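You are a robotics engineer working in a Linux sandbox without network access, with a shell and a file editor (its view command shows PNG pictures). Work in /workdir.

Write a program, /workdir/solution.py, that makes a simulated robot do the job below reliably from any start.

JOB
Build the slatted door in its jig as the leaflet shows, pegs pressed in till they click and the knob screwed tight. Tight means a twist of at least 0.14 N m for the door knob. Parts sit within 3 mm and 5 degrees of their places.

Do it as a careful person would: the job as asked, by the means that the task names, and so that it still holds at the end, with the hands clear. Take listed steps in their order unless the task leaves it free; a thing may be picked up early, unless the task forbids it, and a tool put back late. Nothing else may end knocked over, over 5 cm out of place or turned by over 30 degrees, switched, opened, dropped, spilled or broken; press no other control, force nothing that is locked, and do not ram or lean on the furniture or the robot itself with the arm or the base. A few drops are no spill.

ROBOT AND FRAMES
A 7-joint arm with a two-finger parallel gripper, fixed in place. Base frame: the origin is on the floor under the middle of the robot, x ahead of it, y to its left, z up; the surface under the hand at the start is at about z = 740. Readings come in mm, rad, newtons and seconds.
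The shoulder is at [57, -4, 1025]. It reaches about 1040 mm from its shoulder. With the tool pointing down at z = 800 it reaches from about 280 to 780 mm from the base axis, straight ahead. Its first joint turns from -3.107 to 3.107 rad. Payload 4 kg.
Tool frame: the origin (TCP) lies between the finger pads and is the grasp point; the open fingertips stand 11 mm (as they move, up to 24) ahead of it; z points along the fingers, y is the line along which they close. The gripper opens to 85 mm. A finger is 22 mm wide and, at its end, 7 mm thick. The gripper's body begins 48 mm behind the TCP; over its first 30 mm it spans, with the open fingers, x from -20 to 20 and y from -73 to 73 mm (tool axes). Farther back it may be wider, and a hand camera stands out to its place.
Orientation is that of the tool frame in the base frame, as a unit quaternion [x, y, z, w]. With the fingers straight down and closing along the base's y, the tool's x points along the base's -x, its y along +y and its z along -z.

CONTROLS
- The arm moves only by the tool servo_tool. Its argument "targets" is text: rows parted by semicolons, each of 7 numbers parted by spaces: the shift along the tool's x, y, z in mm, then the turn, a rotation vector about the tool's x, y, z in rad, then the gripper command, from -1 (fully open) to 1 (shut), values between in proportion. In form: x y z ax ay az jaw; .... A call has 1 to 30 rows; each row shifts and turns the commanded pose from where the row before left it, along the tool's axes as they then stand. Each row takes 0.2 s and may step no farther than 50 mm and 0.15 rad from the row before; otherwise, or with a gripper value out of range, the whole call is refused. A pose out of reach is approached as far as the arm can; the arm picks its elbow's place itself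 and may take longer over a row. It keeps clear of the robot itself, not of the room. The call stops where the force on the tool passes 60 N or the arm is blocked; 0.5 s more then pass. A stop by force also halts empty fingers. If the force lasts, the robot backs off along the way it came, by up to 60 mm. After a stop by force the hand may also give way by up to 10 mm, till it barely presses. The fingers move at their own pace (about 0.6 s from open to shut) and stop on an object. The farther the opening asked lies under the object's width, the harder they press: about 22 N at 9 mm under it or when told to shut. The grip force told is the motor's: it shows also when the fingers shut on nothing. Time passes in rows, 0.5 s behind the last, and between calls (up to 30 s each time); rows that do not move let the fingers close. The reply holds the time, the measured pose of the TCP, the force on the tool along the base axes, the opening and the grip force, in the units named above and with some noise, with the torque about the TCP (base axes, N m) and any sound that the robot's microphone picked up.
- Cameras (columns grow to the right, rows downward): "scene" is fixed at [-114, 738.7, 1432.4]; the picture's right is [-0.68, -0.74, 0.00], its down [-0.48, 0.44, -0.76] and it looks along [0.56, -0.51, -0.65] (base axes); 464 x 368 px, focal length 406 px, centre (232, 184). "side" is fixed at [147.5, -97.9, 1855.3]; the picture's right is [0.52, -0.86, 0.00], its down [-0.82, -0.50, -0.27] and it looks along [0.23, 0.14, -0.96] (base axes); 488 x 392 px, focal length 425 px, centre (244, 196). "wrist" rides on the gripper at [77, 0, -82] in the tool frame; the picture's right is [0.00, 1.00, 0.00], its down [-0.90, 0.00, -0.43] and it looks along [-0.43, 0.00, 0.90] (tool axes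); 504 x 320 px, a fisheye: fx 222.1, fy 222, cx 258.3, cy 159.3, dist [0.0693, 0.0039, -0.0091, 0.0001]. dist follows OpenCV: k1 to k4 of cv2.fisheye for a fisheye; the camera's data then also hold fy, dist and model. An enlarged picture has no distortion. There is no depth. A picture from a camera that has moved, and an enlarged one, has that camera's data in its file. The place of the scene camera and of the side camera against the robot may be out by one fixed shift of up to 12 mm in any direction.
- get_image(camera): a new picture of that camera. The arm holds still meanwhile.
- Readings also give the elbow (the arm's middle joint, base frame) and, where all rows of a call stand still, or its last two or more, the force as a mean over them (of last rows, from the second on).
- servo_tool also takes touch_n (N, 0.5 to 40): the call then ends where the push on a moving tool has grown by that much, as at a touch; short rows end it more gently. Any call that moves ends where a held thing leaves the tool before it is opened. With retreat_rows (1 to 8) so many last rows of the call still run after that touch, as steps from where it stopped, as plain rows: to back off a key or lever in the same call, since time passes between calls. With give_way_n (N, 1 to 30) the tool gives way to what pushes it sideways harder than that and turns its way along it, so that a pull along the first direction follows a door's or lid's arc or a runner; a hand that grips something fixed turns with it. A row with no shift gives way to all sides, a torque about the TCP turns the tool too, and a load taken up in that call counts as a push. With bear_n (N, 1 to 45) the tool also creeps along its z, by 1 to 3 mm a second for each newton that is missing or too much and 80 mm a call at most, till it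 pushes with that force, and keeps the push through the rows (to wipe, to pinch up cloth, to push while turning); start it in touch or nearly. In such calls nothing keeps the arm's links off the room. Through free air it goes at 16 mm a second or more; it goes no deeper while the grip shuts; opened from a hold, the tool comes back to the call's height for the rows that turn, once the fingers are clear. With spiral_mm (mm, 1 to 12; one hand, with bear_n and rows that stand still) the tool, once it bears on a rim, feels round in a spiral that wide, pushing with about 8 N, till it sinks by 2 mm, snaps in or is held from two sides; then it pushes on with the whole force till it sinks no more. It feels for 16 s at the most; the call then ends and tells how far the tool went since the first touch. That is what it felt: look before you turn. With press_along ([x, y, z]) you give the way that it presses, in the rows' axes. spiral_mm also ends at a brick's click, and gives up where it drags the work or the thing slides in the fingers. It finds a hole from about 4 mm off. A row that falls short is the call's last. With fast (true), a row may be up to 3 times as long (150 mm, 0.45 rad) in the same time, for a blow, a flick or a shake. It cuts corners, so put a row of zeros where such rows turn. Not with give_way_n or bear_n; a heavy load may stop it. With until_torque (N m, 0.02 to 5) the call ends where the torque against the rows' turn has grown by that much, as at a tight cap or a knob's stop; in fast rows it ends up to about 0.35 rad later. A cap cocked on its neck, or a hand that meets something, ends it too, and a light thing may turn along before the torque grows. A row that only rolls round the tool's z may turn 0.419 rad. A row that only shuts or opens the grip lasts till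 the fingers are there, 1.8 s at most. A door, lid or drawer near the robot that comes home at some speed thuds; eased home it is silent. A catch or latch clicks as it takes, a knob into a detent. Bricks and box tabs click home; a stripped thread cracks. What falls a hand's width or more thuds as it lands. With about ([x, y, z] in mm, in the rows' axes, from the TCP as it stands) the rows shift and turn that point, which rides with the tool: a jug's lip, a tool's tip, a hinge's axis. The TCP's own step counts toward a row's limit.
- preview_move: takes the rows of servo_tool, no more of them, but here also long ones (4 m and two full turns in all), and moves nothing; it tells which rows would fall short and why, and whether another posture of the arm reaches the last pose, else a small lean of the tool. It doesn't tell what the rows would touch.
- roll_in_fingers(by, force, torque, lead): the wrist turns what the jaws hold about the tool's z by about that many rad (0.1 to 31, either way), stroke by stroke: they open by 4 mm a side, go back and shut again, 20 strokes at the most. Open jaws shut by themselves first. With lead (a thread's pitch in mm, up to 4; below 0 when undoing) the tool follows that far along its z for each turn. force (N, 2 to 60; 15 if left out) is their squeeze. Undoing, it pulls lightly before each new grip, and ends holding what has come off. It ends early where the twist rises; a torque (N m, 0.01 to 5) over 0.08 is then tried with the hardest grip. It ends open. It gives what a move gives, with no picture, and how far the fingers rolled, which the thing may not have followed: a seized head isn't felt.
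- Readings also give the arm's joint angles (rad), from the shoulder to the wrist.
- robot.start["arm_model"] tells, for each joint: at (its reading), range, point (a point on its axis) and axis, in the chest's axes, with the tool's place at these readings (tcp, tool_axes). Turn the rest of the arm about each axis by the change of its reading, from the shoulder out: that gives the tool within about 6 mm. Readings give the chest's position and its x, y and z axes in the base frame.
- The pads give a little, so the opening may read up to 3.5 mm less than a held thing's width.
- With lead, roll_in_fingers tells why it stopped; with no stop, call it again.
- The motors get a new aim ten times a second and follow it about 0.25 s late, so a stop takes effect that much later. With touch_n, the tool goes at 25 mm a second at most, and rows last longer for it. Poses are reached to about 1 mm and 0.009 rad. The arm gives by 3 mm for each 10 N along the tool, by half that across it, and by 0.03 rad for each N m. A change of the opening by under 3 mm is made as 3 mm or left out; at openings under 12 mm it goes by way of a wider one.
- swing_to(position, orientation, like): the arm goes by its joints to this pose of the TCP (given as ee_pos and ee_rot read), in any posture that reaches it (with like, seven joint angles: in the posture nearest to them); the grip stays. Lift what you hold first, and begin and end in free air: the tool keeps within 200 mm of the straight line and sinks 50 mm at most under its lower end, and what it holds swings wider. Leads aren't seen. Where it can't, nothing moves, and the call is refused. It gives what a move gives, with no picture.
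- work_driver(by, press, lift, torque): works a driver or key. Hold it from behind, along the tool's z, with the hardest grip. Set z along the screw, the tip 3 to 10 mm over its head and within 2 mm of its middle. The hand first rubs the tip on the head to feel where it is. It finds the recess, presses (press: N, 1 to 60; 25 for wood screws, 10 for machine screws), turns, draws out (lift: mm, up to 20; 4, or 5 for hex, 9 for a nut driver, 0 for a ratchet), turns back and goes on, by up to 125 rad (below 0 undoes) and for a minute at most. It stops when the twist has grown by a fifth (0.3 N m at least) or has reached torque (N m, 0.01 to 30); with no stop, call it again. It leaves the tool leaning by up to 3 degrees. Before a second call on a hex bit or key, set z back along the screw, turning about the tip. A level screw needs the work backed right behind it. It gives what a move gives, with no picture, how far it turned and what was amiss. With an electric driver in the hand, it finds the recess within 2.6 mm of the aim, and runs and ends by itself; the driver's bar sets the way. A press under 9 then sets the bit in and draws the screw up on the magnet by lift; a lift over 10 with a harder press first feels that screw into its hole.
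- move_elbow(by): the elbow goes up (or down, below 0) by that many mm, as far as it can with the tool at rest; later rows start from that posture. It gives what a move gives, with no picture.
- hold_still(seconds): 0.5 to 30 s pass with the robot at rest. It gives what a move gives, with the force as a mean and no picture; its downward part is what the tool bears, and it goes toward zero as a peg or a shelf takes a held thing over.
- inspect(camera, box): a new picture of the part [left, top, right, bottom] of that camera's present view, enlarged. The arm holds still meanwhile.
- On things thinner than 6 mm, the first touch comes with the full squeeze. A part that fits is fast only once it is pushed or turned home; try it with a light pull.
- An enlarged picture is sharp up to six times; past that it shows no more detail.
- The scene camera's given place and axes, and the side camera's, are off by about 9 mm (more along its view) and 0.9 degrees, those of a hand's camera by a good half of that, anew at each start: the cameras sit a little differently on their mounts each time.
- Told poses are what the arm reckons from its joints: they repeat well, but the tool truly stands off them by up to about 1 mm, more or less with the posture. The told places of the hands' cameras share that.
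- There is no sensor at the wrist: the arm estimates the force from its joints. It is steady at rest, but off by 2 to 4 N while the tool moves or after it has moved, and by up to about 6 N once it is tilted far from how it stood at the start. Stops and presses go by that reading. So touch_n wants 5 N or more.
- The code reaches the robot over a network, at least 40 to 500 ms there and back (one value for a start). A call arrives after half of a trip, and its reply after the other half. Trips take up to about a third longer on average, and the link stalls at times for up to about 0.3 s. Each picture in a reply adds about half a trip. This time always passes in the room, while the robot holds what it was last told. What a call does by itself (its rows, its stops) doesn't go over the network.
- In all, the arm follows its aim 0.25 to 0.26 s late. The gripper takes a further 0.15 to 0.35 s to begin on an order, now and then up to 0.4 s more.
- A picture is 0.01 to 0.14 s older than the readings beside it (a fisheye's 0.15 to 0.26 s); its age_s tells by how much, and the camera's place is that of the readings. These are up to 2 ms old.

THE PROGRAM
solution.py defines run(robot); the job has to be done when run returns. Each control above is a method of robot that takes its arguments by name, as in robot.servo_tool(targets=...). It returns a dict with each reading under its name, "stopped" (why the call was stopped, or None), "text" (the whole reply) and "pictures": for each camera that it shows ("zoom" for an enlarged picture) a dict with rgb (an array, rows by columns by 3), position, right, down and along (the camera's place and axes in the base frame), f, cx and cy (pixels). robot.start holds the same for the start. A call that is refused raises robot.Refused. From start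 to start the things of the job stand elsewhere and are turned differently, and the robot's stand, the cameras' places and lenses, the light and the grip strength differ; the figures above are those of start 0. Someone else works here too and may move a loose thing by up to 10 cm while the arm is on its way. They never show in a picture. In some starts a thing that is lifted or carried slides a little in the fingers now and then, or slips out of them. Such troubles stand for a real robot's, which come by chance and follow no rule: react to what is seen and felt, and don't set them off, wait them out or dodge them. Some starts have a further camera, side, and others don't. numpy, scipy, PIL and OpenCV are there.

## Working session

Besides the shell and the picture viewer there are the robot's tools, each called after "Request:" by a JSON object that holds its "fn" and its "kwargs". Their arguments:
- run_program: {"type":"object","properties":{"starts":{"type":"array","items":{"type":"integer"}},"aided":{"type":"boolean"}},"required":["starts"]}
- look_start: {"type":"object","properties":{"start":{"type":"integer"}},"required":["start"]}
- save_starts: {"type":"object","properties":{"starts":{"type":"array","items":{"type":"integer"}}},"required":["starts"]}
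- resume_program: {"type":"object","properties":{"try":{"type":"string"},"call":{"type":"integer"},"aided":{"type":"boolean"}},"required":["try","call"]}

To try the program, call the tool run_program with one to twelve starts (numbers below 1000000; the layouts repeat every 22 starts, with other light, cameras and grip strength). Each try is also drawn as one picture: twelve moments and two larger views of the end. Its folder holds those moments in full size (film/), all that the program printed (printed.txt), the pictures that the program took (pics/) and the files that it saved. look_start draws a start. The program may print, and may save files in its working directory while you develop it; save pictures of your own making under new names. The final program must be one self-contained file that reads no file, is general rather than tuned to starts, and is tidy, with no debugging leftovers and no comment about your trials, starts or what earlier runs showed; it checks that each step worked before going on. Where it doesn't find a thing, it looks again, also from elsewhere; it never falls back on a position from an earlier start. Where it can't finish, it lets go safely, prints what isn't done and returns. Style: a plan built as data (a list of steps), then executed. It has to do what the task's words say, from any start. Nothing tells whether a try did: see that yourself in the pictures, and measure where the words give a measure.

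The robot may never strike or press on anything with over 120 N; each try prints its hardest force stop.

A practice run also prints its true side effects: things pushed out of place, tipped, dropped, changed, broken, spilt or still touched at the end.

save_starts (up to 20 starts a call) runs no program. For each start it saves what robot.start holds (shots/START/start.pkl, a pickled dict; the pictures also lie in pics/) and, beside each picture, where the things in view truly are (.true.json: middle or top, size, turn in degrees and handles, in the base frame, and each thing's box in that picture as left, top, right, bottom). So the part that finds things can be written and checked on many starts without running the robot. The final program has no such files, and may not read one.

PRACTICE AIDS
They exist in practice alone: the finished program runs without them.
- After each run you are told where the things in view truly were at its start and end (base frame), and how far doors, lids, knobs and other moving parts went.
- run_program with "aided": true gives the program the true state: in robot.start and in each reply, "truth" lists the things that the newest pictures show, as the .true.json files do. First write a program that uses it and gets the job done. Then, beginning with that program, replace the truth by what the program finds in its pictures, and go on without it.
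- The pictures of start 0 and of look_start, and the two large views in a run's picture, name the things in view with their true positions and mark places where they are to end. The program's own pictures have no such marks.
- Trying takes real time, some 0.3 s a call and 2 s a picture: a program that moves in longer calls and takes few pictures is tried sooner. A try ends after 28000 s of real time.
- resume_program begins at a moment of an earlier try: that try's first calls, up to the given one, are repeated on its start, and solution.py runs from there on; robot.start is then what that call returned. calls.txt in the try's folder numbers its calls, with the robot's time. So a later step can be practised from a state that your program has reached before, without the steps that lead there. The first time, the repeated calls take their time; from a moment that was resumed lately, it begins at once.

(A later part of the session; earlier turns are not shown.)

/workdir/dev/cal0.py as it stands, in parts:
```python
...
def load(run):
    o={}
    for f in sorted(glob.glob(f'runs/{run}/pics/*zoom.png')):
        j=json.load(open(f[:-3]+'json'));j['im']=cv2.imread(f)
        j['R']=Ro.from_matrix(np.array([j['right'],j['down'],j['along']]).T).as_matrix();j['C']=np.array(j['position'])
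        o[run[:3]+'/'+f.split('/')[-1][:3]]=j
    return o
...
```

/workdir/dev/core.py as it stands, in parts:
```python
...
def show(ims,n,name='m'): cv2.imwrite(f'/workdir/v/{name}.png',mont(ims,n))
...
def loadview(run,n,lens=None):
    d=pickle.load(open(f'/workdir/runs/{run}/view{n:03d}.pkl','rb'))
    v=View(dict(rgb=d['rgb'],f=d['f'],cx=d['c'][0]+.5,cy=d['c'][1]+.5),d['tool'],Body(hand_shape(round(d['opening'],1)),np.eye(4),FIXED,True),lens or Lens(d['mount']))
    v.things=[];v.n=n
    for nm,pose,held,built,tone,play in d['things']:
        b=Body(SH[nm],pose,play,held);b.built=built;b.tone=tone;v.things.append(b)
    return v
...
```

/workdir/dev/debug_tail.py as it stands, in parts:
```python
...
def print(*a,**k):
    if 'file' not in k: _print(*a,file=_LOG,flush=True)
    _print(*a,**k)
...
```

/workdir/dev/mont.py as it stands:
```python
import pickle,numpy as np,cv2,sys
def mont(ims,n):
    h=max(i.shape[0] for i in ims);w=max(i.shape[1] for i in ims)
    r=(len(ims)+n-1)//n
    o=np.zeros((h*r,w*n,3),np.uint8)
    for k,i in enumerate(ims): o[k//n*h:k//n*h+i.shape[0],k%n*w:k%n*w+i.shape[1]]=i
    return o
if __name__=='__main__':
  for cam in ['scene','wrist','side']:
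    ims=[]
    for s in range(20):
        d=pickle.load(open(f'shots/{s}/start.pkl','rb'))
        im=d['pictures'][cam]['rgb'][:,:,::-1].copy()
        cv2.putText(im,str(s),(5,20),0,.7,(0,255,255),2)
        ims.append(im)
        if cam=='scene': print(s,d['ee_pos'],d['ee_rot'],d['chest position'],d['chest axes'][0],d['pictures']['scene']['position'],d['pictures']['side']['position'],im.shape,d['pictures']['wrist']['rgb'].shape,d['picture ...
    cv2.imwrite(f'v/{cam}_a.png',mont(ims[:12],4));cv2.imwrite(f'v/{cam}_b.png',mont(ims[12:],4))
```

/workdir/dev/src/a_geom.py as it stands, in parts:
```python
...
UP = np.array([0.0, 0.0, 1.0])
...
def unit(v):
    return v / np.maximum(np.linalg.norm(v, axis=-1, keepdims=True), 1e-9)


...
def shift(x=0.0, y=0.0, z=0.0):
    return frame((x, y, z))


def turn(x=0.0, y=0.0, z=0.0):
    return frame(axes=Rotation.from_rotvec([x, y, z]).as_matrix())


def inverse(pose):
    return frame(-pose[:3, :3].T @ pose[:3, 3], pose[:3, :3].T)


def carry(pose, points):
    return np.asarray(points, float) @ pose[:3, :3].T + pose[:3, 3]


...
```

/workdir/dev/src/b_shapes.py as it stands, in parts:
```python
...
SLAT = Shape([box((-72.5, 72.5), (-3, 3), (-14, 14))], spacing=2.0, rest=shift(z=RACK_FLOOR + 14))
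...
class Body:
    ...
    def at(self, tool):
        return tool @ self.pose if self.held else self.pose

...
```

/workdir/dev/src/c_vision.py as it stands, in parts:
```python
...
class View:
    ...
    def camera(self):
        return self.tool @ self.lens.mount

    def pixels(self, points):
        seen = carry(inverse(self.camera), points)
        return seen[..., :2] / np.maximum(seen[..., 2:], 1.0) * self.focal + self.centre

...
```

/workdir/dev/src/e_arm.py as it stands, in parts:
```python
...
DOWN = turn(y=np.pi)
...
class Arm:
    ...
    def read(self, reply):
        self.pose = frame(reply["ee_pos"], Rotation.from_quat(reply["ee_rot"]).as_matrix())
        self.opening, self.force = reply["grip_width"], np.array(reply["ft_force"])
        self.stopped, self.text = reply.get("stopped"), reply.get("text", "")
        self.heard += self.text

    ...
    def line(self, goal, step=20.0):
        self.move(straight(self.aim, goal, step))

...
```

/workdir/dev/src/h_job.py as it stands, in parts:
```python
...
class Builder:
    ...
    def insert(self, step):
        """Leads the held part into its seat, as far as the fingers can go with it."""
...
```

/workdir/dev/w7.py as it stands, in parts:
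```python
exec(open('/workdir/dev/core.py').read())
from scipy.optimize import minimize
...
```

View /workdir/runs/014_start1/film.png

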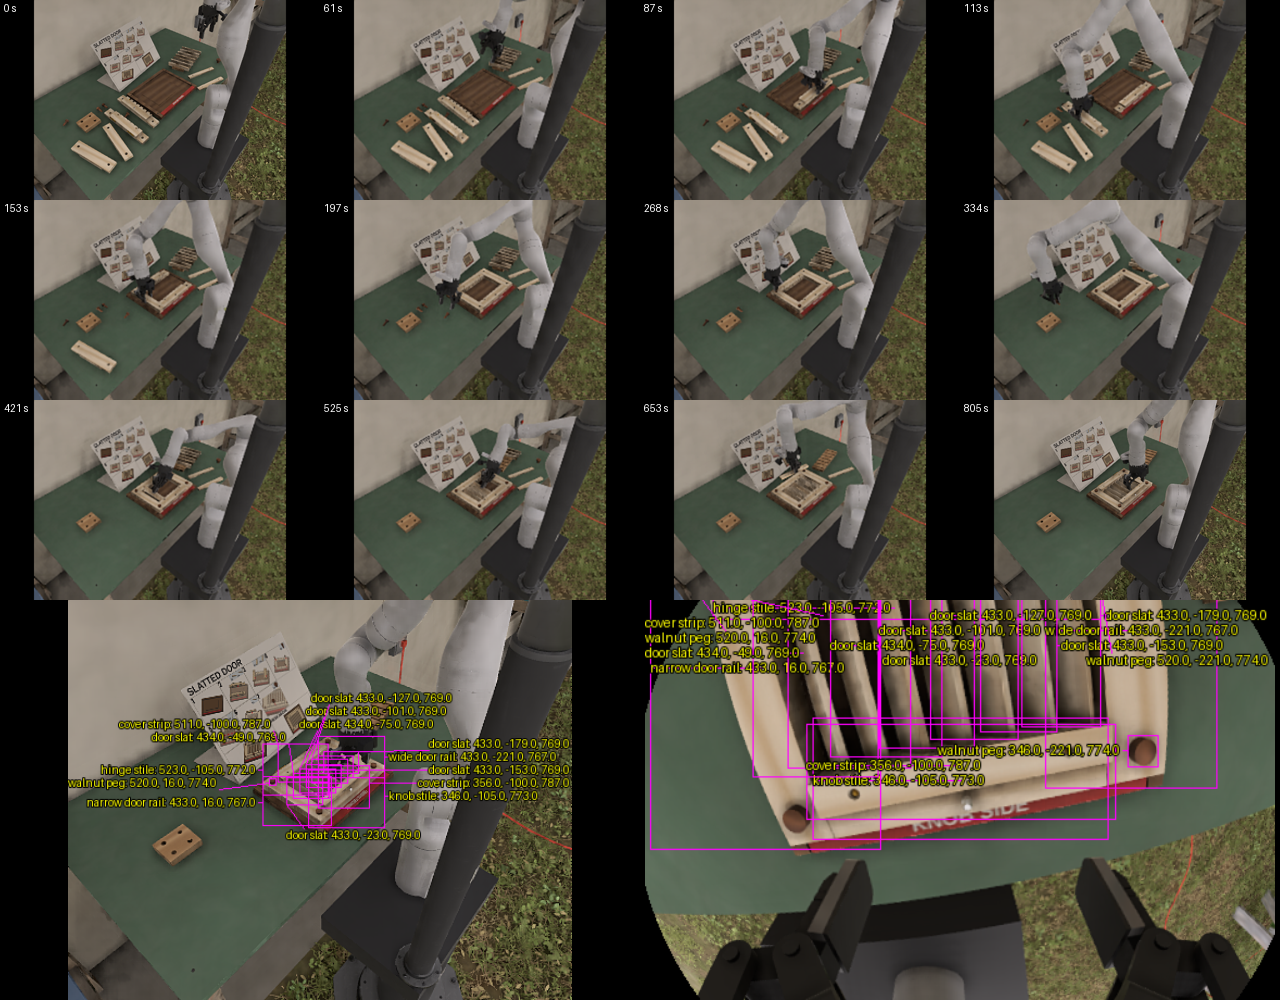

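```bash
cd /workdir; awk '/STEP 15 /,/END/' runs/014_start1/log.txt | cut -c1-900
```

```text
   STEP 15 slat 7 call 270 t 600.8 real 824
   spot SLAT 73 0.86/150 [-2.7 0.7 0.0 | 0 -0 0]
   choice 7.7 [ 6.    7.    3.14 23.5 ] stance [723.88  -0.86 794.9    0.28  -0.15   1.08] q [-0.98  1.16  0.    0.74 -0.33  1.14 -1.81]
   gripped 5.9 err [-0.6 -0.5 -0.5 | -2 -1 -7] [-1.5  0.9  0.3]
   TRUTH before SLAT d [-4.4  0.3  2.1] yaw 90.0 180 tilt 50 40
   held 74 [0.64 0.54 0.59 0.66 0.6  0.59 0.49 0.64 0.59] [-3.5 0.4 -3.4 | -1 -69 -5]
   TRUTH after SLAT d [ 0.1 -0.1  5.1] yaw 90.0 178 tilt 50 40
   door 74 drift [0.1 0.1 0.2 | -2 1 1] FRAM 0.91/463 [-0.3  -0.08 -0.  ]
   down [-1.7 -1.8  0.8] [-0.0 0.2 24.1 | 4 4 1] None
   TRUTH before SLAT d [-0.7  0.   5.4] yaw 91.0 180 tilt 48 40
   held 75 [0.72 0.6  0.67 0.65 0.58 0.63 0.59 0.64 0.55] [0.3 -0.3 0.3 | -1 -3 -2]
   proud 24.3 short 23.5
   door 76 drift [0.1 0.3 -0.1 | -1 1 1] FRAM 0.93/525 [-0.21 -0.12  0.01]
   check 76 0.82/148 [-0.1 -0.5 0.5 | 1 -21 0]
   check 76 0.71/150 [-1.6 0.0 21.8 | -0 38 -0]
   TRUTH placed SLAT d [ 0.9 -0.2 -1.3] yaw 90.0 -179 tilt 50 40
   misfit 2.1
   STEP 16 the hinge side's cover strip call 285 t 634.0 real 870
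   spot STRIP 77 0.96/182 [1.4 -0.2 -0.5 | 0 1 0]
   choice 11.1 [24  7  0  0] stance [402.87  -1.06 767.9    0.12   0.11   2.34] q [-1.14  0.72  0.    1.88 -0.17  0.67 -0.58]
   gripped 24.1 err [-0.2 -0.1 -0.2 | -0 -1 5] [-1.   0.5  1.4]
   TRUTH before STRIP d [1.1 0.7 0.2] yaw -90.0 -90 tilt 0 0
   held 78 [0.87 0.79] [-0.1 -0.1 0.2 | -0 -0 -2]
   door 78 drift [-0.3 0.3 -0.4 | -0 -0 0] FRAM 0.89/172 [0.35 0.35 0.01]
   down [-2.1 -1.1  1.4] [0.2 0.2 -0.7 | 2 -1 -1] None
   TRUTH before STRIP d [ 1.1  1.3 -0.6] yaw -90.0 -90 tilt 0 0
   held 79 [0.98 0.9 ] [-0.1 0.0 -0.1 | -0 1 1]
   proud -0.5 short 0
   door 80 drift [-0.1 0.0 -0.5 | -0 1 0] FRAM 0.95/298 [0.   0.05 0.01]
   check 80 0.95/182 [0.2 0.7 0.4 | 20 2 2]
   check 80 0.95/182 [0.2 0.7 0.3 | 22 1 2]
   TRUTH placed STRIP d [ 1.1  1.  -0.1] yaw -90.0 -90 tilt 0 1
   door 81 drift [0.1 0.0 -0.2 | -0 -0 -0] FRAM 0.91/297 [-0.07  0.03  0.01]
   press [-5.4 -0.2 25.2] [-0.09  0.21 -0.67] None
   door 82 drift [0.1 -0.0 -0.4 | -1 1 0] FRAM 0.94/225 [-0.14 -0.05  0.01]
   press [-6.3  0.9 23.4] [ 0.38  0.13 -1.17] None
   door 83 drift [0.0 0.0 -0.4 | -1 1 0] FRAM 0.95/247 [-0.05  0.04  0.01]
   check 83 0.99/125 [-1.3 0.6 0.6 | 15 -6 1]
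   check 83 0.99/125 [-1.2 0.7 0.6 | 28 -6 1]
   TRUTH placed STRIP d [ 1.2 -0.8 -0.5] yaw -90.0 -90 tilt 0 1
   misfit 2.0
   STEP 17 the knob side's cover strip call 311 t 686.8 real 949
   spot STRIP 84 0.98/182 [-0.8 0.6 -0.5 | 0 0 3]
   choice 9.4 [24  7  0  0] stance [513.01  -0.97 767.38   0.13   0.09   5.34] q [-1.04  0.87  0.    1.49 -0.16  0.89  2.37]
   gripped 24.1 err [-0.5 0.2 0.5 | -3 -3 -3] [-1.7 -0.3 -0.9]
   TRUTH before STRIP d [ 0.8  0.6 -1.7] yaw -90.0 -90 tilt 1 0
   held 85 [0.87 0.79] [0.2 -0.0 -0.2 | -0 -2 2]
   door 85 drift [-0.2 -0.1 0.3 | 0 0 -0] FRAM 0.82/164 [ 0.14 -0.15 -0.01]
   down [-1.9  0.   0.8] [0.6 0.3 -0.9 | -2 -4 -1] None
   TRUTH before STRIP d [ 0.6  0.6 -0.9] yaw -90.0 -90 tilt 0 0
   held 86 [0.98 0.91] [-0.1 0.0 -0.1 | 0 7 0]
   proud -0.3 short 0
   door 87 drift [-0.1 -0.1 0.3 | -0 0 0] FRAM 0.86/294 [ 0.04 -0.08 -0.01]
   check 87 0.97/166 [0.9 0.3 -0.7 | -9 13 -1]
   check 87 0.97/167 [1.0 0.3 -0.8 | -10 14 -1]
   TRUTH placed STRIP d [0.6 0.8 0.6] yaw -90.0 -90 tilt 0 1
   door 88 drift [-0.1 0.0 -0.2 | 0 1 0] FRAM 0.90/241 [0.11 0.01 0.01]
   [720.2] [355.1, -35.2, 815.5] 0.0 stopped in row 25: TOUCH
   press [-2.2  0.2  0.2] [-0.02 -0.39 -1.07] stopped in row 25: the force on the tool
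   door 89 drift [0.1 -0.1 -0.1 | -0 0 -0] FRAM 0.94/180 [-0.19 -0.18  0.  ]
   [730.4] [354.2, -167.0, 815.4] 0.0 stopped in row 25: TOUCH
   press [-1.7 -0.6  1.9] [-0.58 -0.58 -1.13] stopped in row 25: the force on the tool
   door 90 drift [0.0 0.1 -0.1 | -0 0 -0] FRAM 0.95/209 [-0.07  0.1   0.  ]
   check 90 0.97/126 [-0.9 0.4 0.4 | -6 -1 0]
   check 90 0.97/126 [-0.7 0.3 0.2 | -12 -0 0]
   TRUTH placed STRIP d [ 0.6 -0.2 -0.4] yaw -90.0 -90 tilt 0 1
   misfit 1.0
   STEP 18 the knob call 336 t 734.1 real 1024
   spot KNOB 91 0.50/78 [2.8 0.6 -0.5 | -0 0 10]
   found KNOB 0.87 339.91 -570.87 737.00 t -0.3 -0.2 y -1.57
   spot KNOB 92 1.00/78 [-5.7 -2.5 -0.8 | -0 -0 21]
   choice 9.9 [32.    7.    2.62  3.  ] stance [635.36  -1.12 774.78  -0.     0.     4.26] q [-1.12  1.04  0.    1.05  0.    1.05  1.12]
   gripped 29.7 err [-0.3 0.3 0.2 | -2 -4 -0] [-0.7 -0.4 -1.7]
   TRUTH before unseen []
   held 93 [0.83 0.95] [-0.6 0.1 -2.3 | 0 57 -0]
   TRUTH after unseen []
   door 94 drift [-0.1 -0.2 0.1 | -0 -1 0] FRAM 0.81/216 [ 0.24 -0.2  -0.  ]
   [766.9] [332.3, -99.7, 826.6] 29.7 stopped in row 6: TOUCH
   down [-1.8 -0.5  0.9] [-0.0 0.3 8.3 | 2 -3 -3] stopped in row 6: the force on the tool changed by as much a
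   TRUTH before unseen []
   held 95 [1.03 0.9 ] [0.1 0.1 -0.1 | -0 1 -0]
   proud 8.5 short 3
   [792.7] [332.5, -98.8, 823.5] 0.0 heard: thud, thud, thud | fingers rolled: 5.411 | strokes: 2 | stopped: the grip shut on nothing
   roll [0.2 1.7 5.4 | 121 62 -2270] t: 792.7 | ee_pos: [332.5, -98.8, 823.5] | ee_rot: [0.995, -0.09, 0.016, 0.027] | ft_force: [-0.3, 1.2, 0.0] | mean force: [-0.3, 1.23, 0.03] | moment: [-0.06, 0.01, 0.03] | grip_width: 0.0 | gripper_force: 27.1 | joint angles: [-0.855, 0.466, -0.716, 2.342, 0.754, 0.522, -0.656] | elbow: [176.1, -144.0, 1403.0] | chest position: [0.0, -0.1, 1024.9] | chest axes: [[1.0, 0.0, 0.0], [0.0, 1.0, 0.0], [0.0, 0.0, 1.0]] | heard: thud, thud, thud | fingers rolled: 5.411 | strokes: 2 | stopped: the grip shut on nothing
   [794.9] [332.5, -98.8, 823.5] 0.0 fingers rolled: 0.0 | strokes: 0 | stopped: the jaws are shut, and hold nothing
   roll [0.2 1.7 5.4 | 121 62 -2270] t: 794.9 | ee_pos: [332.5, -98.8, 823.5] | ee_rot: [0.995, -0.09, 0.016, 0.027] | ft_force: [-0.2, 1.2, 0.0] | mean force: [-0.29, 1.23, 0.01] | moment: [-0.07, 0.01, 0.04] | grip_width: 0.0 | gripper_force: 27.3 | joint angles: [-0.855, 0.466, -0.716, 2.342, 0.754, 0.522, -0.656] | elbow: [176.1, -144.0, 1403.0] | chest position: [0.0, -0.1, 1024.9] | chest axes: [[1.0, 0.0, 0.0], [0.0, 1.0, 0.0], [0.0, 0.0, 1.0]] | fingers rolled: 0.0 | strokes: 0 | stopped: the jaws are shut, and hold nothing
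   [797.1] [332.5, -98.8, 823.5] 0.0 fingers rolled: 0.0 | strokes: 0 | stopped: the jaws are shut, and hold nothing
   roll [0.2 1.7 5.4 | 121 62 -2270] t: 797.1 | ee_pos: [332.5, -98.8, 823.5] | ee_rot: [0.995, -0.09, 0.016, 0.027] | ft_force: [-0.4, 1.2, -0.1] | mean force: [-0.3, 1.23, 0.0] | moment: [-0.05, 0.01, 0.04] | grip_width: 0.0 | gripper_force: 26.4 | joint angles: [-0.855, 0.466, -0.716, 2.342, 0.754, 0.522, -0.656] | elbow: [176.1, -144.0, 1403.0] | chest position: [0.0, -0.1, 1024.9] | chest axes: [[1.0, 0.0, 0.0], [0.0, 1.0, 0.0], [0.0, 0.0, 1.0]] | fingers rolled: 0.0 | strokes: 0 | stopped: the jaws are shut, and hold nothing
   [799.3] [332.5, -98.8, 823.5] 0.0 fingers rolled: 0.0 | strokes: 0 | stopped: the jaws are shut, and hold nothing
   roll [0.2 1.7 5.4 | 121 62 -2270] t: 799.3 | ee_pos: [332.5, -98.8, 823.5] | ee_rot: [0.995, -0.09, 0.016, 0.027] | ft_force: [-0.2, 1.2, 0.0] | mean force: [-0.3, 1.25, 0.0] | moment: [-0.08, 0.02, 0.04] | grip_width: 0.0 | gripper_force: 27.1 | joint angles: [-0.855, 0.466, -0.716, 2.342, 0.754, 0.522, -0.656] | elbow: [176.1, -144.0, 1403.0] | chest position: [0.0, -0.1, 1024.9] | chest axes: [[1.0, 0.0, 0.0], [0.0, 1.0, 0.0], [0.0, 0.0, 1.0]] | fingers rolled: 0.0 | strokes: 0 | stopped: the jaws are shut, and hold nothing
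   door 96 drift [-0.2 0.1 0.3 | -0 -0 0] FRAM 0.91/287 [ 0.12 -0.23 -0.01]
   check 96 0.01/78 [-0.3 -0.1 0.2 | 1 -1 -0]
   check 96 0.01/71 [1.4 1.6 5.4 | 113 69 -2269]
   TRUTH placed unseen []
   misfit 0.4
END call 359 t 804.5 real 1119
```

```bash
cd /workdir; grep -n -B6 -A25 "left the tool" runs/014_start16/log.txt | cut -c1-220 | head -70
```

```text
37-   TRUTH placed KNOB_STILE d [0.  0.2 0.2] yaw -45.0 -45 tilt 0 0
38-   misfit 1.0
39-   STEP 1 the hinge stile call 34 t 113.4 real 183
40-   spot HINGE_STILE 12 0.95/274 [-0.1 -0.1 0.1 | -0 -0 -1]
41-   choice 11.6 [44  7  0  0] stance [591.66   1.36 776.86   0.     0.     2.56] q [ 1.36  0.94  0.    1.27 -0.    0.93 -0.58]
42-   gripped 44.0 err [0.4 0.1 -0.3 | -1 2 -2] [ 0.2 -3.4  0.5]
43:   [132.8] [440.2, 435.4, 822.7] 33.7 stopped in row 15: the held thing left the tool; the commanded pose is now the measured one
44:the hinge stile: the arm stopped short (stopped in row 15: the held thing left the tool; the commanded pose is now the measured one)
45-   confirm STRIP [1. 0.] [184.   0.] [-0.2 0.2 -0.1 | 0 -0 -0]
46-   confirm WIDE_RAIL [0.   0.92] [  0. 190.] [0.4 0.5 -0.1 | -0 0 0]
47-   confirm STRIP [1. 0.] [81.  0.] [0.8 -0.0 -0.0 | -0 0 0]
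48-   confirm SLAT [0.91 0.99] [150. 163.] [-0.1 0.1 0.0 | 0 0 0]
49-   confirm NARROW_RAIL [0. 1.] [  0. 256.] [-0.4 -0.1 0.0 | 0 0 -1]
50-   confirm SLAT [0.98 0.96] [163. 128.] [-0.1 -0.2 0.0 | -0 0 -0]
51-   confirm SLAT [0.95 0.  ] [176.   0.] [0.3 0.3 -0.0 | 0 -0 -2]
52-   confirm SLAT [0.97 0.  ] [176.   0.] [0.7 0.3 -0.0 | 0 -0 -0]
53-   confirm SLAT [0.93 0.  ] [176.   0.] [-0.5 -0.2 0.0 | 0 -0 -1]
54-   confirm SLAT [0.95 0.  ] [176.   0.] [-0.3 -0.3 0.0 | -0 0 -0]
55-   confirm BLOCK [0. 1.] [  0. 202.] [0.3 -0.6 -0.0 | -0 0 -2]
56-   confirm SLAT [1.   0.97] [176.  20.] [-0.2 -0.2 -0.0 | -0 0 -0]
57-   confirm LEAFLET [1. 1.] [84. 75.] [-1.2 -0.3 0.2 | 0 0 -1]
58-   confirm PEG [0.   0.98] [ 0. 84.] [0.1 -0.7 -0.4 | 11 0 2]
59-   confirm PEG [0.   0.99] [ 0. 76.] [0.1 -0.1 -0.7 | -3 0 -0]
60-   confirm PEG [0.98 0.88] [86. 83.] [0.1 -0.1 -0.3 | 5 0 1]
61-   confirm PEG [0.  0.9] [ 0. 81.] [-0.0 0.5 0.2 | 3 -0 1]
62-   search [13, 14] missing ['HINGE_STILE']
63-   confirm STRIP [0.   1.   1.   0.83 0.   0.  ] [  0. 121. 182. 163.   0.   0.] [-0.1 -0.2 -0.0 | -0 1 1]
64-   confirm WIDE_RAIL [0.99 0.   0.   0.   0.   0.  ] [259.   0.   0.   0.   0.   0.] [0.4 -0.6 -0.0 | 0 0 -1]
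65-   confirm STRIP [0.   0.   1.   0.96 0.   0.  ] [  0.   0. 184.  72.   0.   0.] [-1.0 0.1 -0.0 | -0 -0 -0]
66-   confirm SLAT [0.   1.   0.95 0.98 0.   0.  ] [  0. 176. 163.  49.   0.   0.] [0.0 0.3 0.1 | 0 -0 1]
67-   confirm NARROW_RAIL [0.93 1.   0.   0.   0.   0.  ] [247.  84.   0.   0.   0.   0.] [0.2 0.5 -0.0 | -0 0 1]
68-   confirm SLAT [0.   0.97 0.94 0.96 0.   0.  ] [  0. 176. 150.  70.   0.   0.] [0.0 -0.2 0.1 | -0 -0 2]
69-   confirm SLAT [0.   0.96 0.94 0.92 0.   0.  ] [  0. 176. 150. 110.   0.   0.] [-0.4 -0.0 0.2 | -0 0 2]
```

View /workdir/runs/014_start16/film.png

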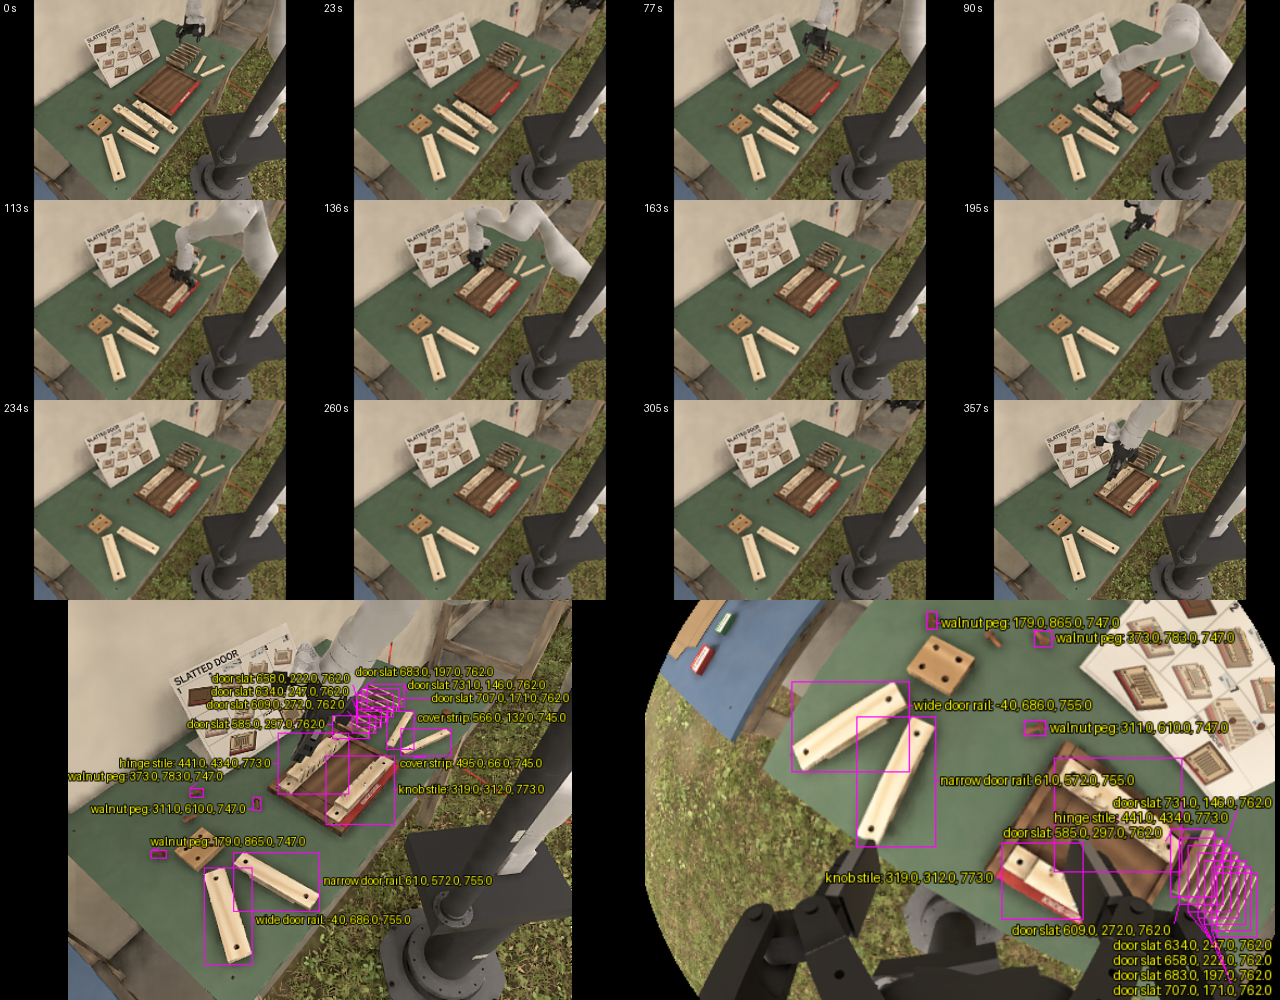

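```bash
cd /workdir; grep -v "confirm" runs/014_start6/log.txt | grep -n -B4 -A8 "\] .*left the tool" | cut -c1-200 | head -70; grep -v confirm runs/014_start6/log.txt | awk '/STEP 15 /,/END/' | cut -c1-200 | head -30
```

```text
55-   STEP 2 the narrow rail call 48 t 129.6 real 210
56-   spot NARROW_RAIL 16 0.98/199 [0.4 -0.4 0.1 | 0 -0 -1]
57-   choice 11.1 [40.    7.    3.14  0.  ] stance [482.19   0.85 779.04   0.12   0.1    2.27] q [ 0.78  0.81  0.    1.6  -0.15  0.86 -0.69]
58-   gripped 40.0 err [0.6 -0.0 0.5 | 1 -0 2] [-0.9 -1.8  0.1]
59:   [143.8] [417.2, 269.6, 836.2] 0.0 stopped in row 4: the held thing left the tool; the commanded pose is now the measured one
60-the narrow rail: the arm stopped short (stopped in row 4: the held thing left the tool; the commanded pose is now the measured one)
61-   found NARROW_RAIL 0.96 392.70 334.36 739.87 t 0.1 -0.1 y 1.05
62-   search [17, 18] missing []
63-   spot NARROW_RAIL 19 0.99/197 [-0.5 0.2 0.0 | 0 -0 1]
64-   choice 11.1 [40  7  0  0] stance [472.91   0.79 779.01   0.11   0.12   2.38] q [ 0.72  0.8   0.    1.62 -0.14  0.85 -0.6 ]
65-   gripped 40.0 err [-0.4 -0.0 -0.4 | -3 4 -2] [ 0.1 -1.3  1.3]
66-   TRUTH before NARROW_RAIL d [ 0.8 -0.1  0.8] yaw -90.0 -0 tilt 0 0
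67-   held 20 [0.99 0.91] [0.2 -0.0 0.2 | 0 -8 1]
--
173-   stage [428.97 288.84 747.42] 9.002549620479568
174-   spot PEG 47 1.00/82 [0.2 -0.1 0.0 | 9 -0 1]
175-   choice 11.0 [17.6   7.    2.09 12.  ] stance [470.8    0.71 768.04  -0.64   0.06   1.48] q [ 1.07  0.94  0.    1.59  0.67  1.04 -2.5 ]
176-   gripped 17.8 err [-0.0 0.0 -0.2 | 1 -1 -0] [-1.7 -1.4  0.5]
177:   [408.6] [447.8, 202.9, 827.4] 0.0 stopped in row 5: the held thing left the tool; the commanded pose is now the measured one
178-peg 4: the arm stopped short (stopped in row 5: the held thing left the tool; the commanded pose is now the measured one)
179-   found PEG 0.92 416.70 206.97 749.30 t 985.7 -0.0 y -41.81
180-   search [48, 49] missing []
181-   spot PEG 50 0.98/84 [0.1 0.7 0.7 | 1 -0 0]
182-   choice 10.5 [17.6   7.    2.09 12.  ] stance [410.81   0.54 768.73  -0.46  -0.14   1.87] q [ 0.9   0.73  0.    2.05  0.94  0.61 -2.48]
183-   gripped 18.1 err [0.4 0.1 0.8 | 1 -3 -0] [-0.3 -2.2 -0.1]
184-   TRUTH before PEG d [-0.3 -0.  -0. ] yaw -123.0 179 tilt 0 0
185-   held 51 [1.07 0.95] [-0.3 0.0 -1.0 | -0 4 0]
--
232-   STEP 11 slat 3 call 238 t 527.8 real 695
233-   spot SLAT 64 1.00/150 [0.1 -0.1 -0.2 | 0 -0 1]
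234-   choice 11.7 [6 7 0 3] stance [538.42  -0.54 789.25  -0.     0.     3.57] q [-0.54  0.82  0.    1.5   0.    0.82  0.43]
235-   gripped 5.9 err [-0.3 0.3 0.2 | 0 4 -2] [ 0.3 -2.1 -0.2]
236:   [540.4] [520.8, -278.1, 843.7] 0.0 stopped in row 7: the held thing left the tool; the commanded pose is now the measured one
237-slat 3: the arm stopped short (stopped in row 7: the held thing left the tool; the commanded pose is now the measured one)
238-   found SLAT 0.60 373.63 -618.15 761.99 t -0.0 0.0 y -12.64
239-   search [65, 66] missing []
240-   spot SLAT 67 1.00/150 [-0.2 -0.4 -0.1 | 0 -0 2]
241-   choice 11.7 [6 7 0 3] stance [554.05  -0.6  789.23  -0.     0.     3.62] q [-0.6   0.85  0.    1.43  0.    0.86  0.48]
242-   gripped 5.9 err [0.3 -0.1 0.3 | -2 0 -2] [ 1.2 -0.4 -0.2]
243-   TRUTH before SLAT d [-0.7 -0.   2.5] yaw 90.0 -180 tilt 130 40
244-   held 68 [0.81 0.87] [-0.7 0.1 1.7 | 0 10 -0]
   STEP 15 slat 7 call 317 t 696.3 real 916
   spot SLAT 83 0.07/150 [0.3 -1.8 -0.0 | 0 0 168]
   found SLAT 0.64 487.61 -496.53 762.02 t -0.0 -0.0 y 179.99
   spot SLAT 84 0.31/150 [2.0 -2.2 0.0 | 0 -0 -4]
   found SLAT 0.71 528.51 -480.06 762.02 t -0.0 0.0 y -0.28
   spot SLAT 85 0.50/150 [1.8 2.6 0.0 | 0 -0 4]
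   found SLAT 0.81 81.55 -670.12 761.99 t 0.0 -0.0 y -163.96
   search [86, 87] missing []
slat 7: the part was not where it had been
   spot SLAT 88 0.22/150 [0.8 -0.6 0.0 | -0 0 12]
   found SLAT 0.67 -354.35 -722.39 762.00 t 0.0 -0.1 y 171.91
   search [89, 90] missing []
slat 7: the part was not where it had been
slat 7: no such part can be reached
slat 7: no such part can be reached
slat 7: no such part can be reached
slat 7: no such part can be reached
GAVE UP slat 7 it did not work in several attempts
END call 351 t 769.7 real 985
```

```bash
cd /workdir; cat > dev/p1.py <<'E'
import sys;sys.path.insert(0,'/workdir/dev')
from core import *
ims=[]
for a in sys.argv[1:]:
    r,n=a.split(':')
    for k in n.split(','):
        v=loadview(r,int(k));im=v.rgb[:,:,::-1].astype(np.uint8).copy();im=cv2.resize(im,(480,int(480*im.shape[0]/im.shape[1])),interpolation=cv2.INTER_AREA)
        cv2.putText(im,r[:3]+' '+k,(4,16),0,.5,(0,255,255),1);ims.append(im)
show(ims,3)
E
python3 dev/p1.py 014_start1:91,92,93,94,95,96; cat dev/w7.py
```

```text
exec(open('/workdir/dev/core.py').read())
from scipy.optimize import minimize
vs=[]
for run,n in (('013_start6',23),('013_start1',29),('013_start0',23),('013_start1',23)):
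    v=loadview(run,n);b=[b for b in v.things if b.held][0];vs.append((v,b))
# warp each view into the peg's own axial plane
ims=[]
for v,b in vs:
    P=b.at(v.tool);eye=carry(inverse(P),v.camera[:3,3]);s=unit(np.cross(UP,eye))
    z,r=np.mgrid[12:-34:-.05,-12:12:.05]
    pts=carry(P,z[...,None]*UP+r[...,None]*s);px=v.pixels(pts).astype(np.float32)
    im=cv2.remap(v.rgb,px,None,cv2.INTER_CUBIC);im=(255*(im.clip(0,255)/255)**.6).astype(np.uint8)[:,:,::-1].copy()
    for zz in range(-32,12,4): cv2.line(im,(0,int((12-zz)*20)),(40,int((12-zz)*20)),(0,255,255));cv2.putText(im,str(zz),(42,int((12-zz)*20)+4),0,.4,(0,255,255))
    for rr in (-9,-5,5,9): cv2.line(im,(int((12+rr)*20),0),(int((12+rr)*20),919),(255,255,0))
    print(eye,np.degrees(np.arctan2(eye[2],np.hypot(*eye[:2]))));ims.append(im)
show(ims[:3],3)
```

View /workdir/v/m.png

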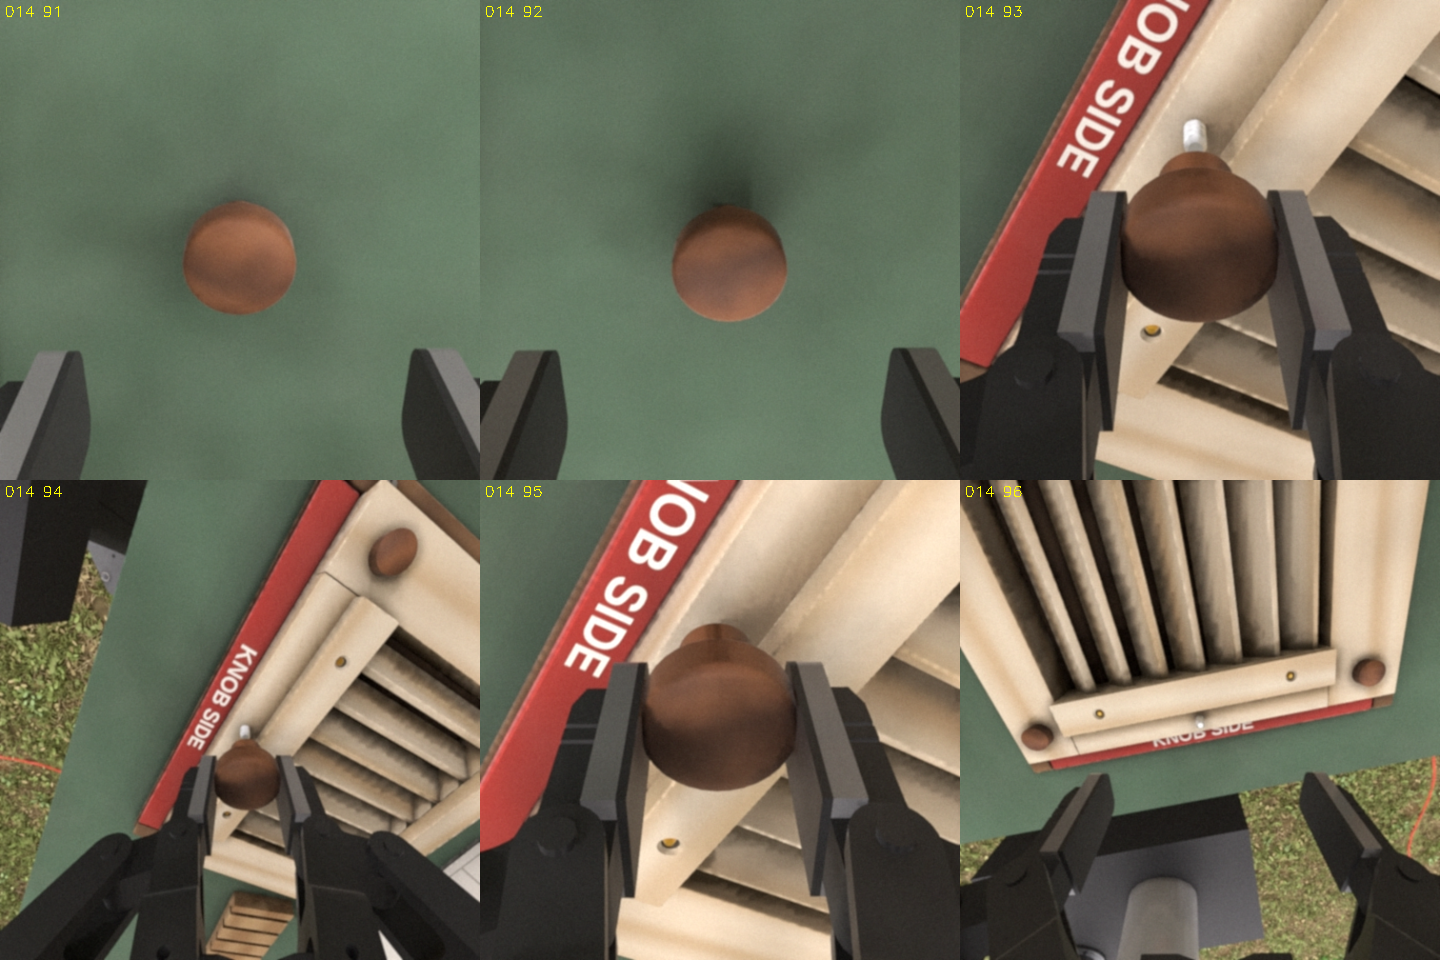

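```bash
cd /workdir; for r in runs/014_start*; do echo $r; grep -A1 "gripped" $r/log.txt | grep "TRUTH before" | sed 's/TRUTH before//' | cut -c1-80 | paste - - ; done; grep -h "^   held" runs/014_start[016]/log.txt | wc -l; cat runs/014_start6/calls.txt | sed -n 48,56p | cut -c1-200; python3 - <<'E'
import json,glob
d=json.load(open(glob.glob('/workdir/shots/1/pics/*scene*.true.json')[0]))
print([ (t['name']) for t in (d if isinstance(d,list) else d['things'])])
E
```

```text
runs/014_start0
    KNOB_STILE d [0.4 0.2 0.5] yaw -90.0 -90 tilt 0 0	    HINGE_STILE d [ 0.  -0.4 -0.6] yaw -90.0 -90 tilt 0 0
    NARROW_RAIL d [ 0.2  0.2 -0.3] yaw -90.0 0 tilt 1 0	    WIDE_RAIL d [-0.7  0.2 -0.1] yaw 90.0 -180 tilt 0 0
    PEG d [0.4 0.4 0.7] yaw 12.0 0 tilt 0 0	    PEG d [ -23.7 -173.4   34.3] yaw 12.0 -0 tilt 0 0
    PEG d [-0.9 -0.5  3.1] yaw -131.0 -180 tilt 1 0	    PEG d [-0.1 -0.1  0.3] yaw 70.0 180 tilt 1 0
    SLAT d [0.4 0.2 0.3] yaw 90.0 180 tilt 130 40	    SLAT d [ 0.1 -0.4 -0.6] yaw 90.0 -180 tilt 49 40
    SLAT d [-0.  -0.3 -0.4] yaw 90.0 -180 tilt 130 40	    SLAT d [ 0.1  0.3 -0.1] yaw 91.0 -180 tilt 130 40
    SLAT d [0.4 0.5 0.4] yaw 91.0 180 tilt 131 40	    SLAT d [-0.   0.7 -0.3] yaw 90.0 -180 tilt 130 40
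    SLAT d [ 0.6 -0.2 -0.2] yaw 90.0 -180 tilt 129 40	    STRIP d [ 1.3 -0.2 -1.7] yaw -90.0 -90 tilt 0 0
runs/014_start1
    KNOB_STILE d [ 0.9  0.1 -0. ] yaw -90.0 -90 tilt 0 0	    HINGE_STILE d [ 0.5 -0.6 -0.2] yaw -90.0 -90 tilt 0 0
    NARROW_RAIL d [ 1.1 -0.1 -1.2] yaw -90.0 -0 tilt 0 0	    WIDE_RAIL d [1.4 0.1 0.6] yaw -90.0 -180 tilt 0 0
    PEG d [  40.5 -301.7   58.7] yaw 136.0 0 tilt 80 0	    PEG d [-1.1 -0.7  0.6] yaw 79.0 0 tilt 0 0
    PEG d [1.  0.9 0. ] yaw 101.0 180 tilt 1 0	    PEG d [ 2.7  0.8 -1.8] yaw 48.0 180 tilt 0 0
    SLAT d [ 0.5  0.1 -1.4] yaw 90.0 180 tilt 130 40	    SLAT d [ 1.2 -0.2 -0.7] yaw 90.0 180 tilt 51 40
    SLAT d [ 1.   0.1 -2. ] yaw 90.0 -180 tilt 51 40	    SLAT d [ 1.1  0.2 -0.2] yaw 90.0 -180 tilt 129 40
    SLAT d [-0.2  0.2 -0.4] yaw 90.0 180 tilt 129 40	    SLAT d [ 1.8  0.1 -0.4] yaw 91.0 180 tilt 49 40
    SLAT d [-4.4  0.3  2.1] yaw 90.0 180 tilt 50 40	    STRIP d [1.1 0.7 0.2] yaw -90.0 -90 tilt 0 0
    STRIP d [ 0.8  0.6 -1.7] yaw -90.0 -90 tilt 1 0	    unseen []
runs/014_start16
    KNOB_STILE d [ 1.   0.3 -0.6] yaw -45.0 -45 tilt 0 0	
runs/014_start6
    KNOB_STILE d [-0.3  0.7 -0. ] yaw -90.0 -90 tilt 0 0	    HINGE_STILE d [ 0.4  0.3 -0.9] yaw -90.0 -90 tilt 0 0
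    NARROW_RAIL d [ 0.8 -0.1  0.8] yaw -90.0 -0 tilt 0 0	    WIDE_RAIL d [0.7 0.1 3.7] yaw 90.0 -180 tilt 0 0
    PEG d [ 0.3 -0.  -0. ] yaw -10.0 0 tilt 1 0	    PEG d [-1.8 -0.2  1.1] yaw -78.0 0 tilt 2 0
    PEG d [ 146.5 -117.6  151.2] yaw -78.0 180 tilt 1 0	    PEG d [-0.3 -0.  -0. ] yaw -123.0 179 tilt 0 0
    SLAT d [-0.2  0.2 -0.6] yaw 89.0 180 tilt 130 40	    SLAT d [-0.1 -0.4 -1.1] yaw 90.0 -180 tilt 51 40
    SLAT d [-0.7 -0.   2.5] yaw 90.0 -180 tilt 130 40	    SLAT d [ 0.7 -0.3  3.2] yaw 91.0 -180 tilt 50 40
    SLAT d [-0.1 -0.  -0.7] yaw 90.0 -180 tilt 130 40	    SLAT d [0.  0.4 0.5] yaw 90.0 180 tilt 131 40
150
48 129.8 s inspect
49 134.3 s servo_tool
50 134.5 s inspect
51 136.9 s servo_tool
52 139.0 s servo_tool
53 140.5 s servo_tool
54 142.6 s servo_tool
55 143.8 s servo_tool
56 144.9 s servo_tool
['knob stile', 'hinge stile', 'narrow door rail', 'wide door rail', 'door slat', 'door slat', 'door slat', 'door slat', 'door slat', 'door slat', 'door slat', 'cover strip', 'cover strip', 'walnut peg', 'walnut peg', 'walnut peg']
```

```bash
cd /workdir; python3 dev/p1.py 014_start0:52,60,61 014_start1:73,74,75;
```

```text
(no output)
```

View /workdir/v/m.png

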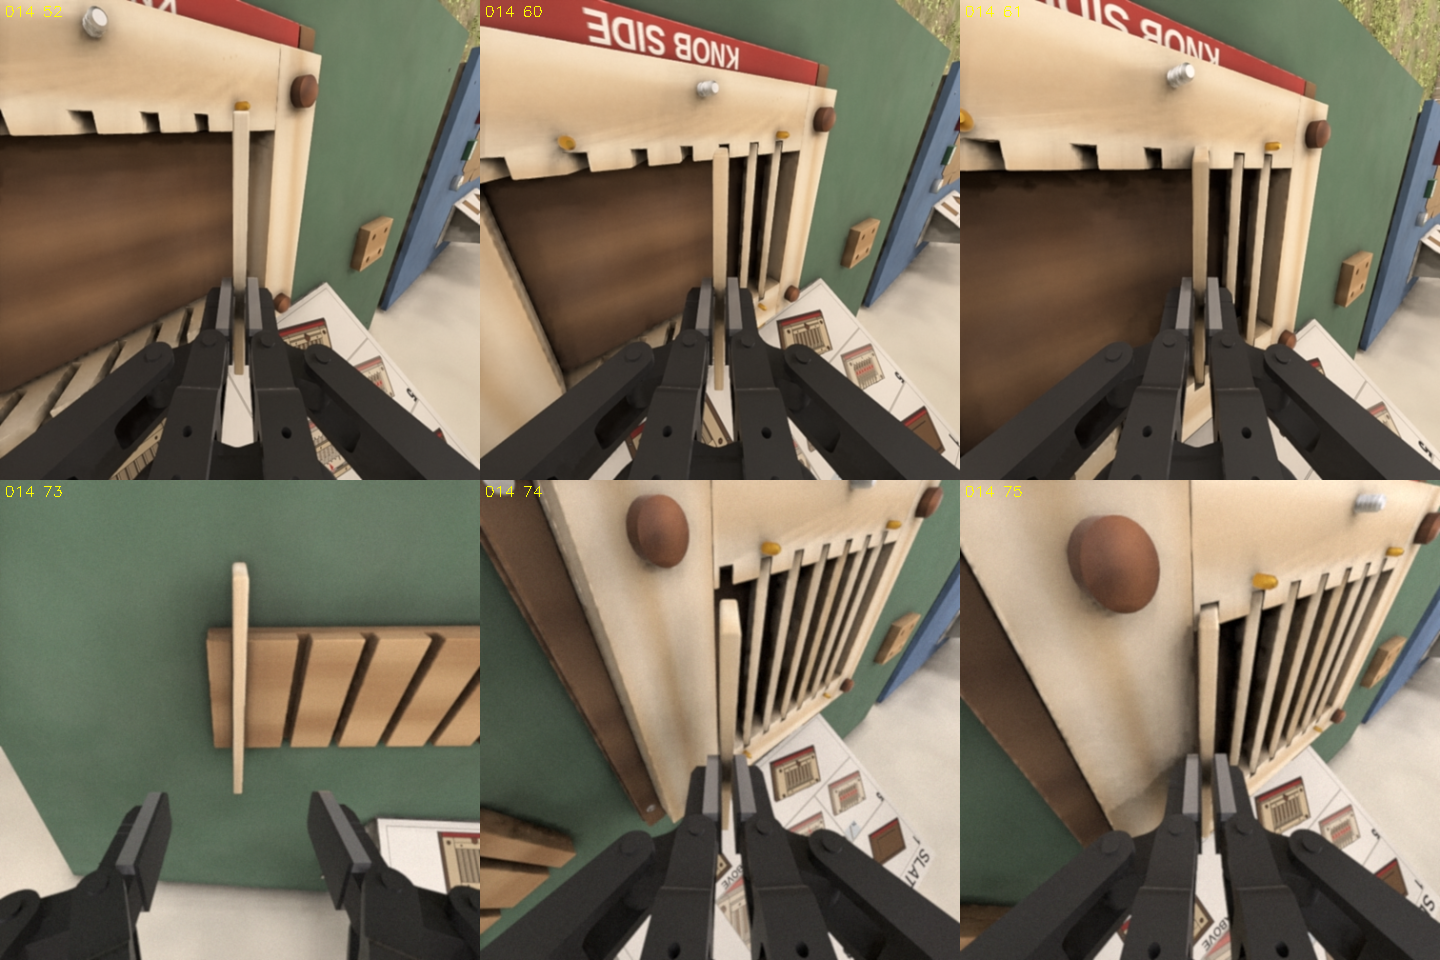

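```bash
cd /workdir; cat > dev/p2.py <<'E'
exec(open('/workdir/dev/core.py').read())
ims=[]
for run,n in (('014_start1',73),('014_start0',51),('014_start0',55),('014_start0',59),('014_start1',74),('014_start0',60)):
    v=loadview(run,n);c=[b for b in v.things if b.shape is SLAT and not b.built]
    b=([b for b in c if b.held] or [min(c,key=lambda b:np.linalg.norm(b.centre-v.tool[:3,3]))])[0]
    P=b.at(v.tool)
    if P[:3,0]@v.tool[:3,0]<0:P=P@turn(z=np.pi)
    x,y=np.mgrid[82:40:-.05,-6:6:.05]
    px=v.pixels(carry(P,np.dstack([x,y,14+0*x]))).astype(np.float32)
    im=cv2.remap(v.rgb,px,None,cv2.INTER_CUBIC).clip(0,255).astype(np.uint8)[:,:,::-1].copy()
    for zz in range(44,82,4): cv2.line(im,(0,int((82-zz)*20)),(20,int((82-zz)*20)),(0,255,255));cv2.putText(im,str(zz),(22,int((82-zz)*20)+4),0,.4,(0,0,255))
    print(carry(inverse(P),v.camera[:3,3]));ims.append(im)
show(ims,6,'a')
ims=[]
for n in (93,95):
    v=loadview('014_start1',n);P=shift(0,0,34.95)@DOWN;P=v.tool@P
    eye=carry(inverse(P),v.camera[:3,3]);s=unit(np.cross(UP,eye))
    z,r=np.mgrid[46:-14:-.07,-22:22:.07]
    px=v.pixels(carry(P,z[...,None]*UP+r[...,None]*s)).astype(np.float32)
    im=cv2.remap(v.rgb,px,None,cv2.INTER_CUBIC);im=(255*(im.clip(0,255)/255)**.6).astype(np.uint8)[:,:,::-1].copy();ims.append(im);print(eye)
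show(ims,2,'b')
E
python3 dev/p2.py
```

```text
[ 95.72   3.13 132.01]
[ 69.01  -1.01 162.01]
[ 84.07   0.05 163.27]
[ 83.88  -0.51 162.86]
[97.25  2.93 76.63]
[ 83.49  -0.41 108.75]
[-74.6   -2.92 106.03]
[-74.6   -2.92 106.03]
```

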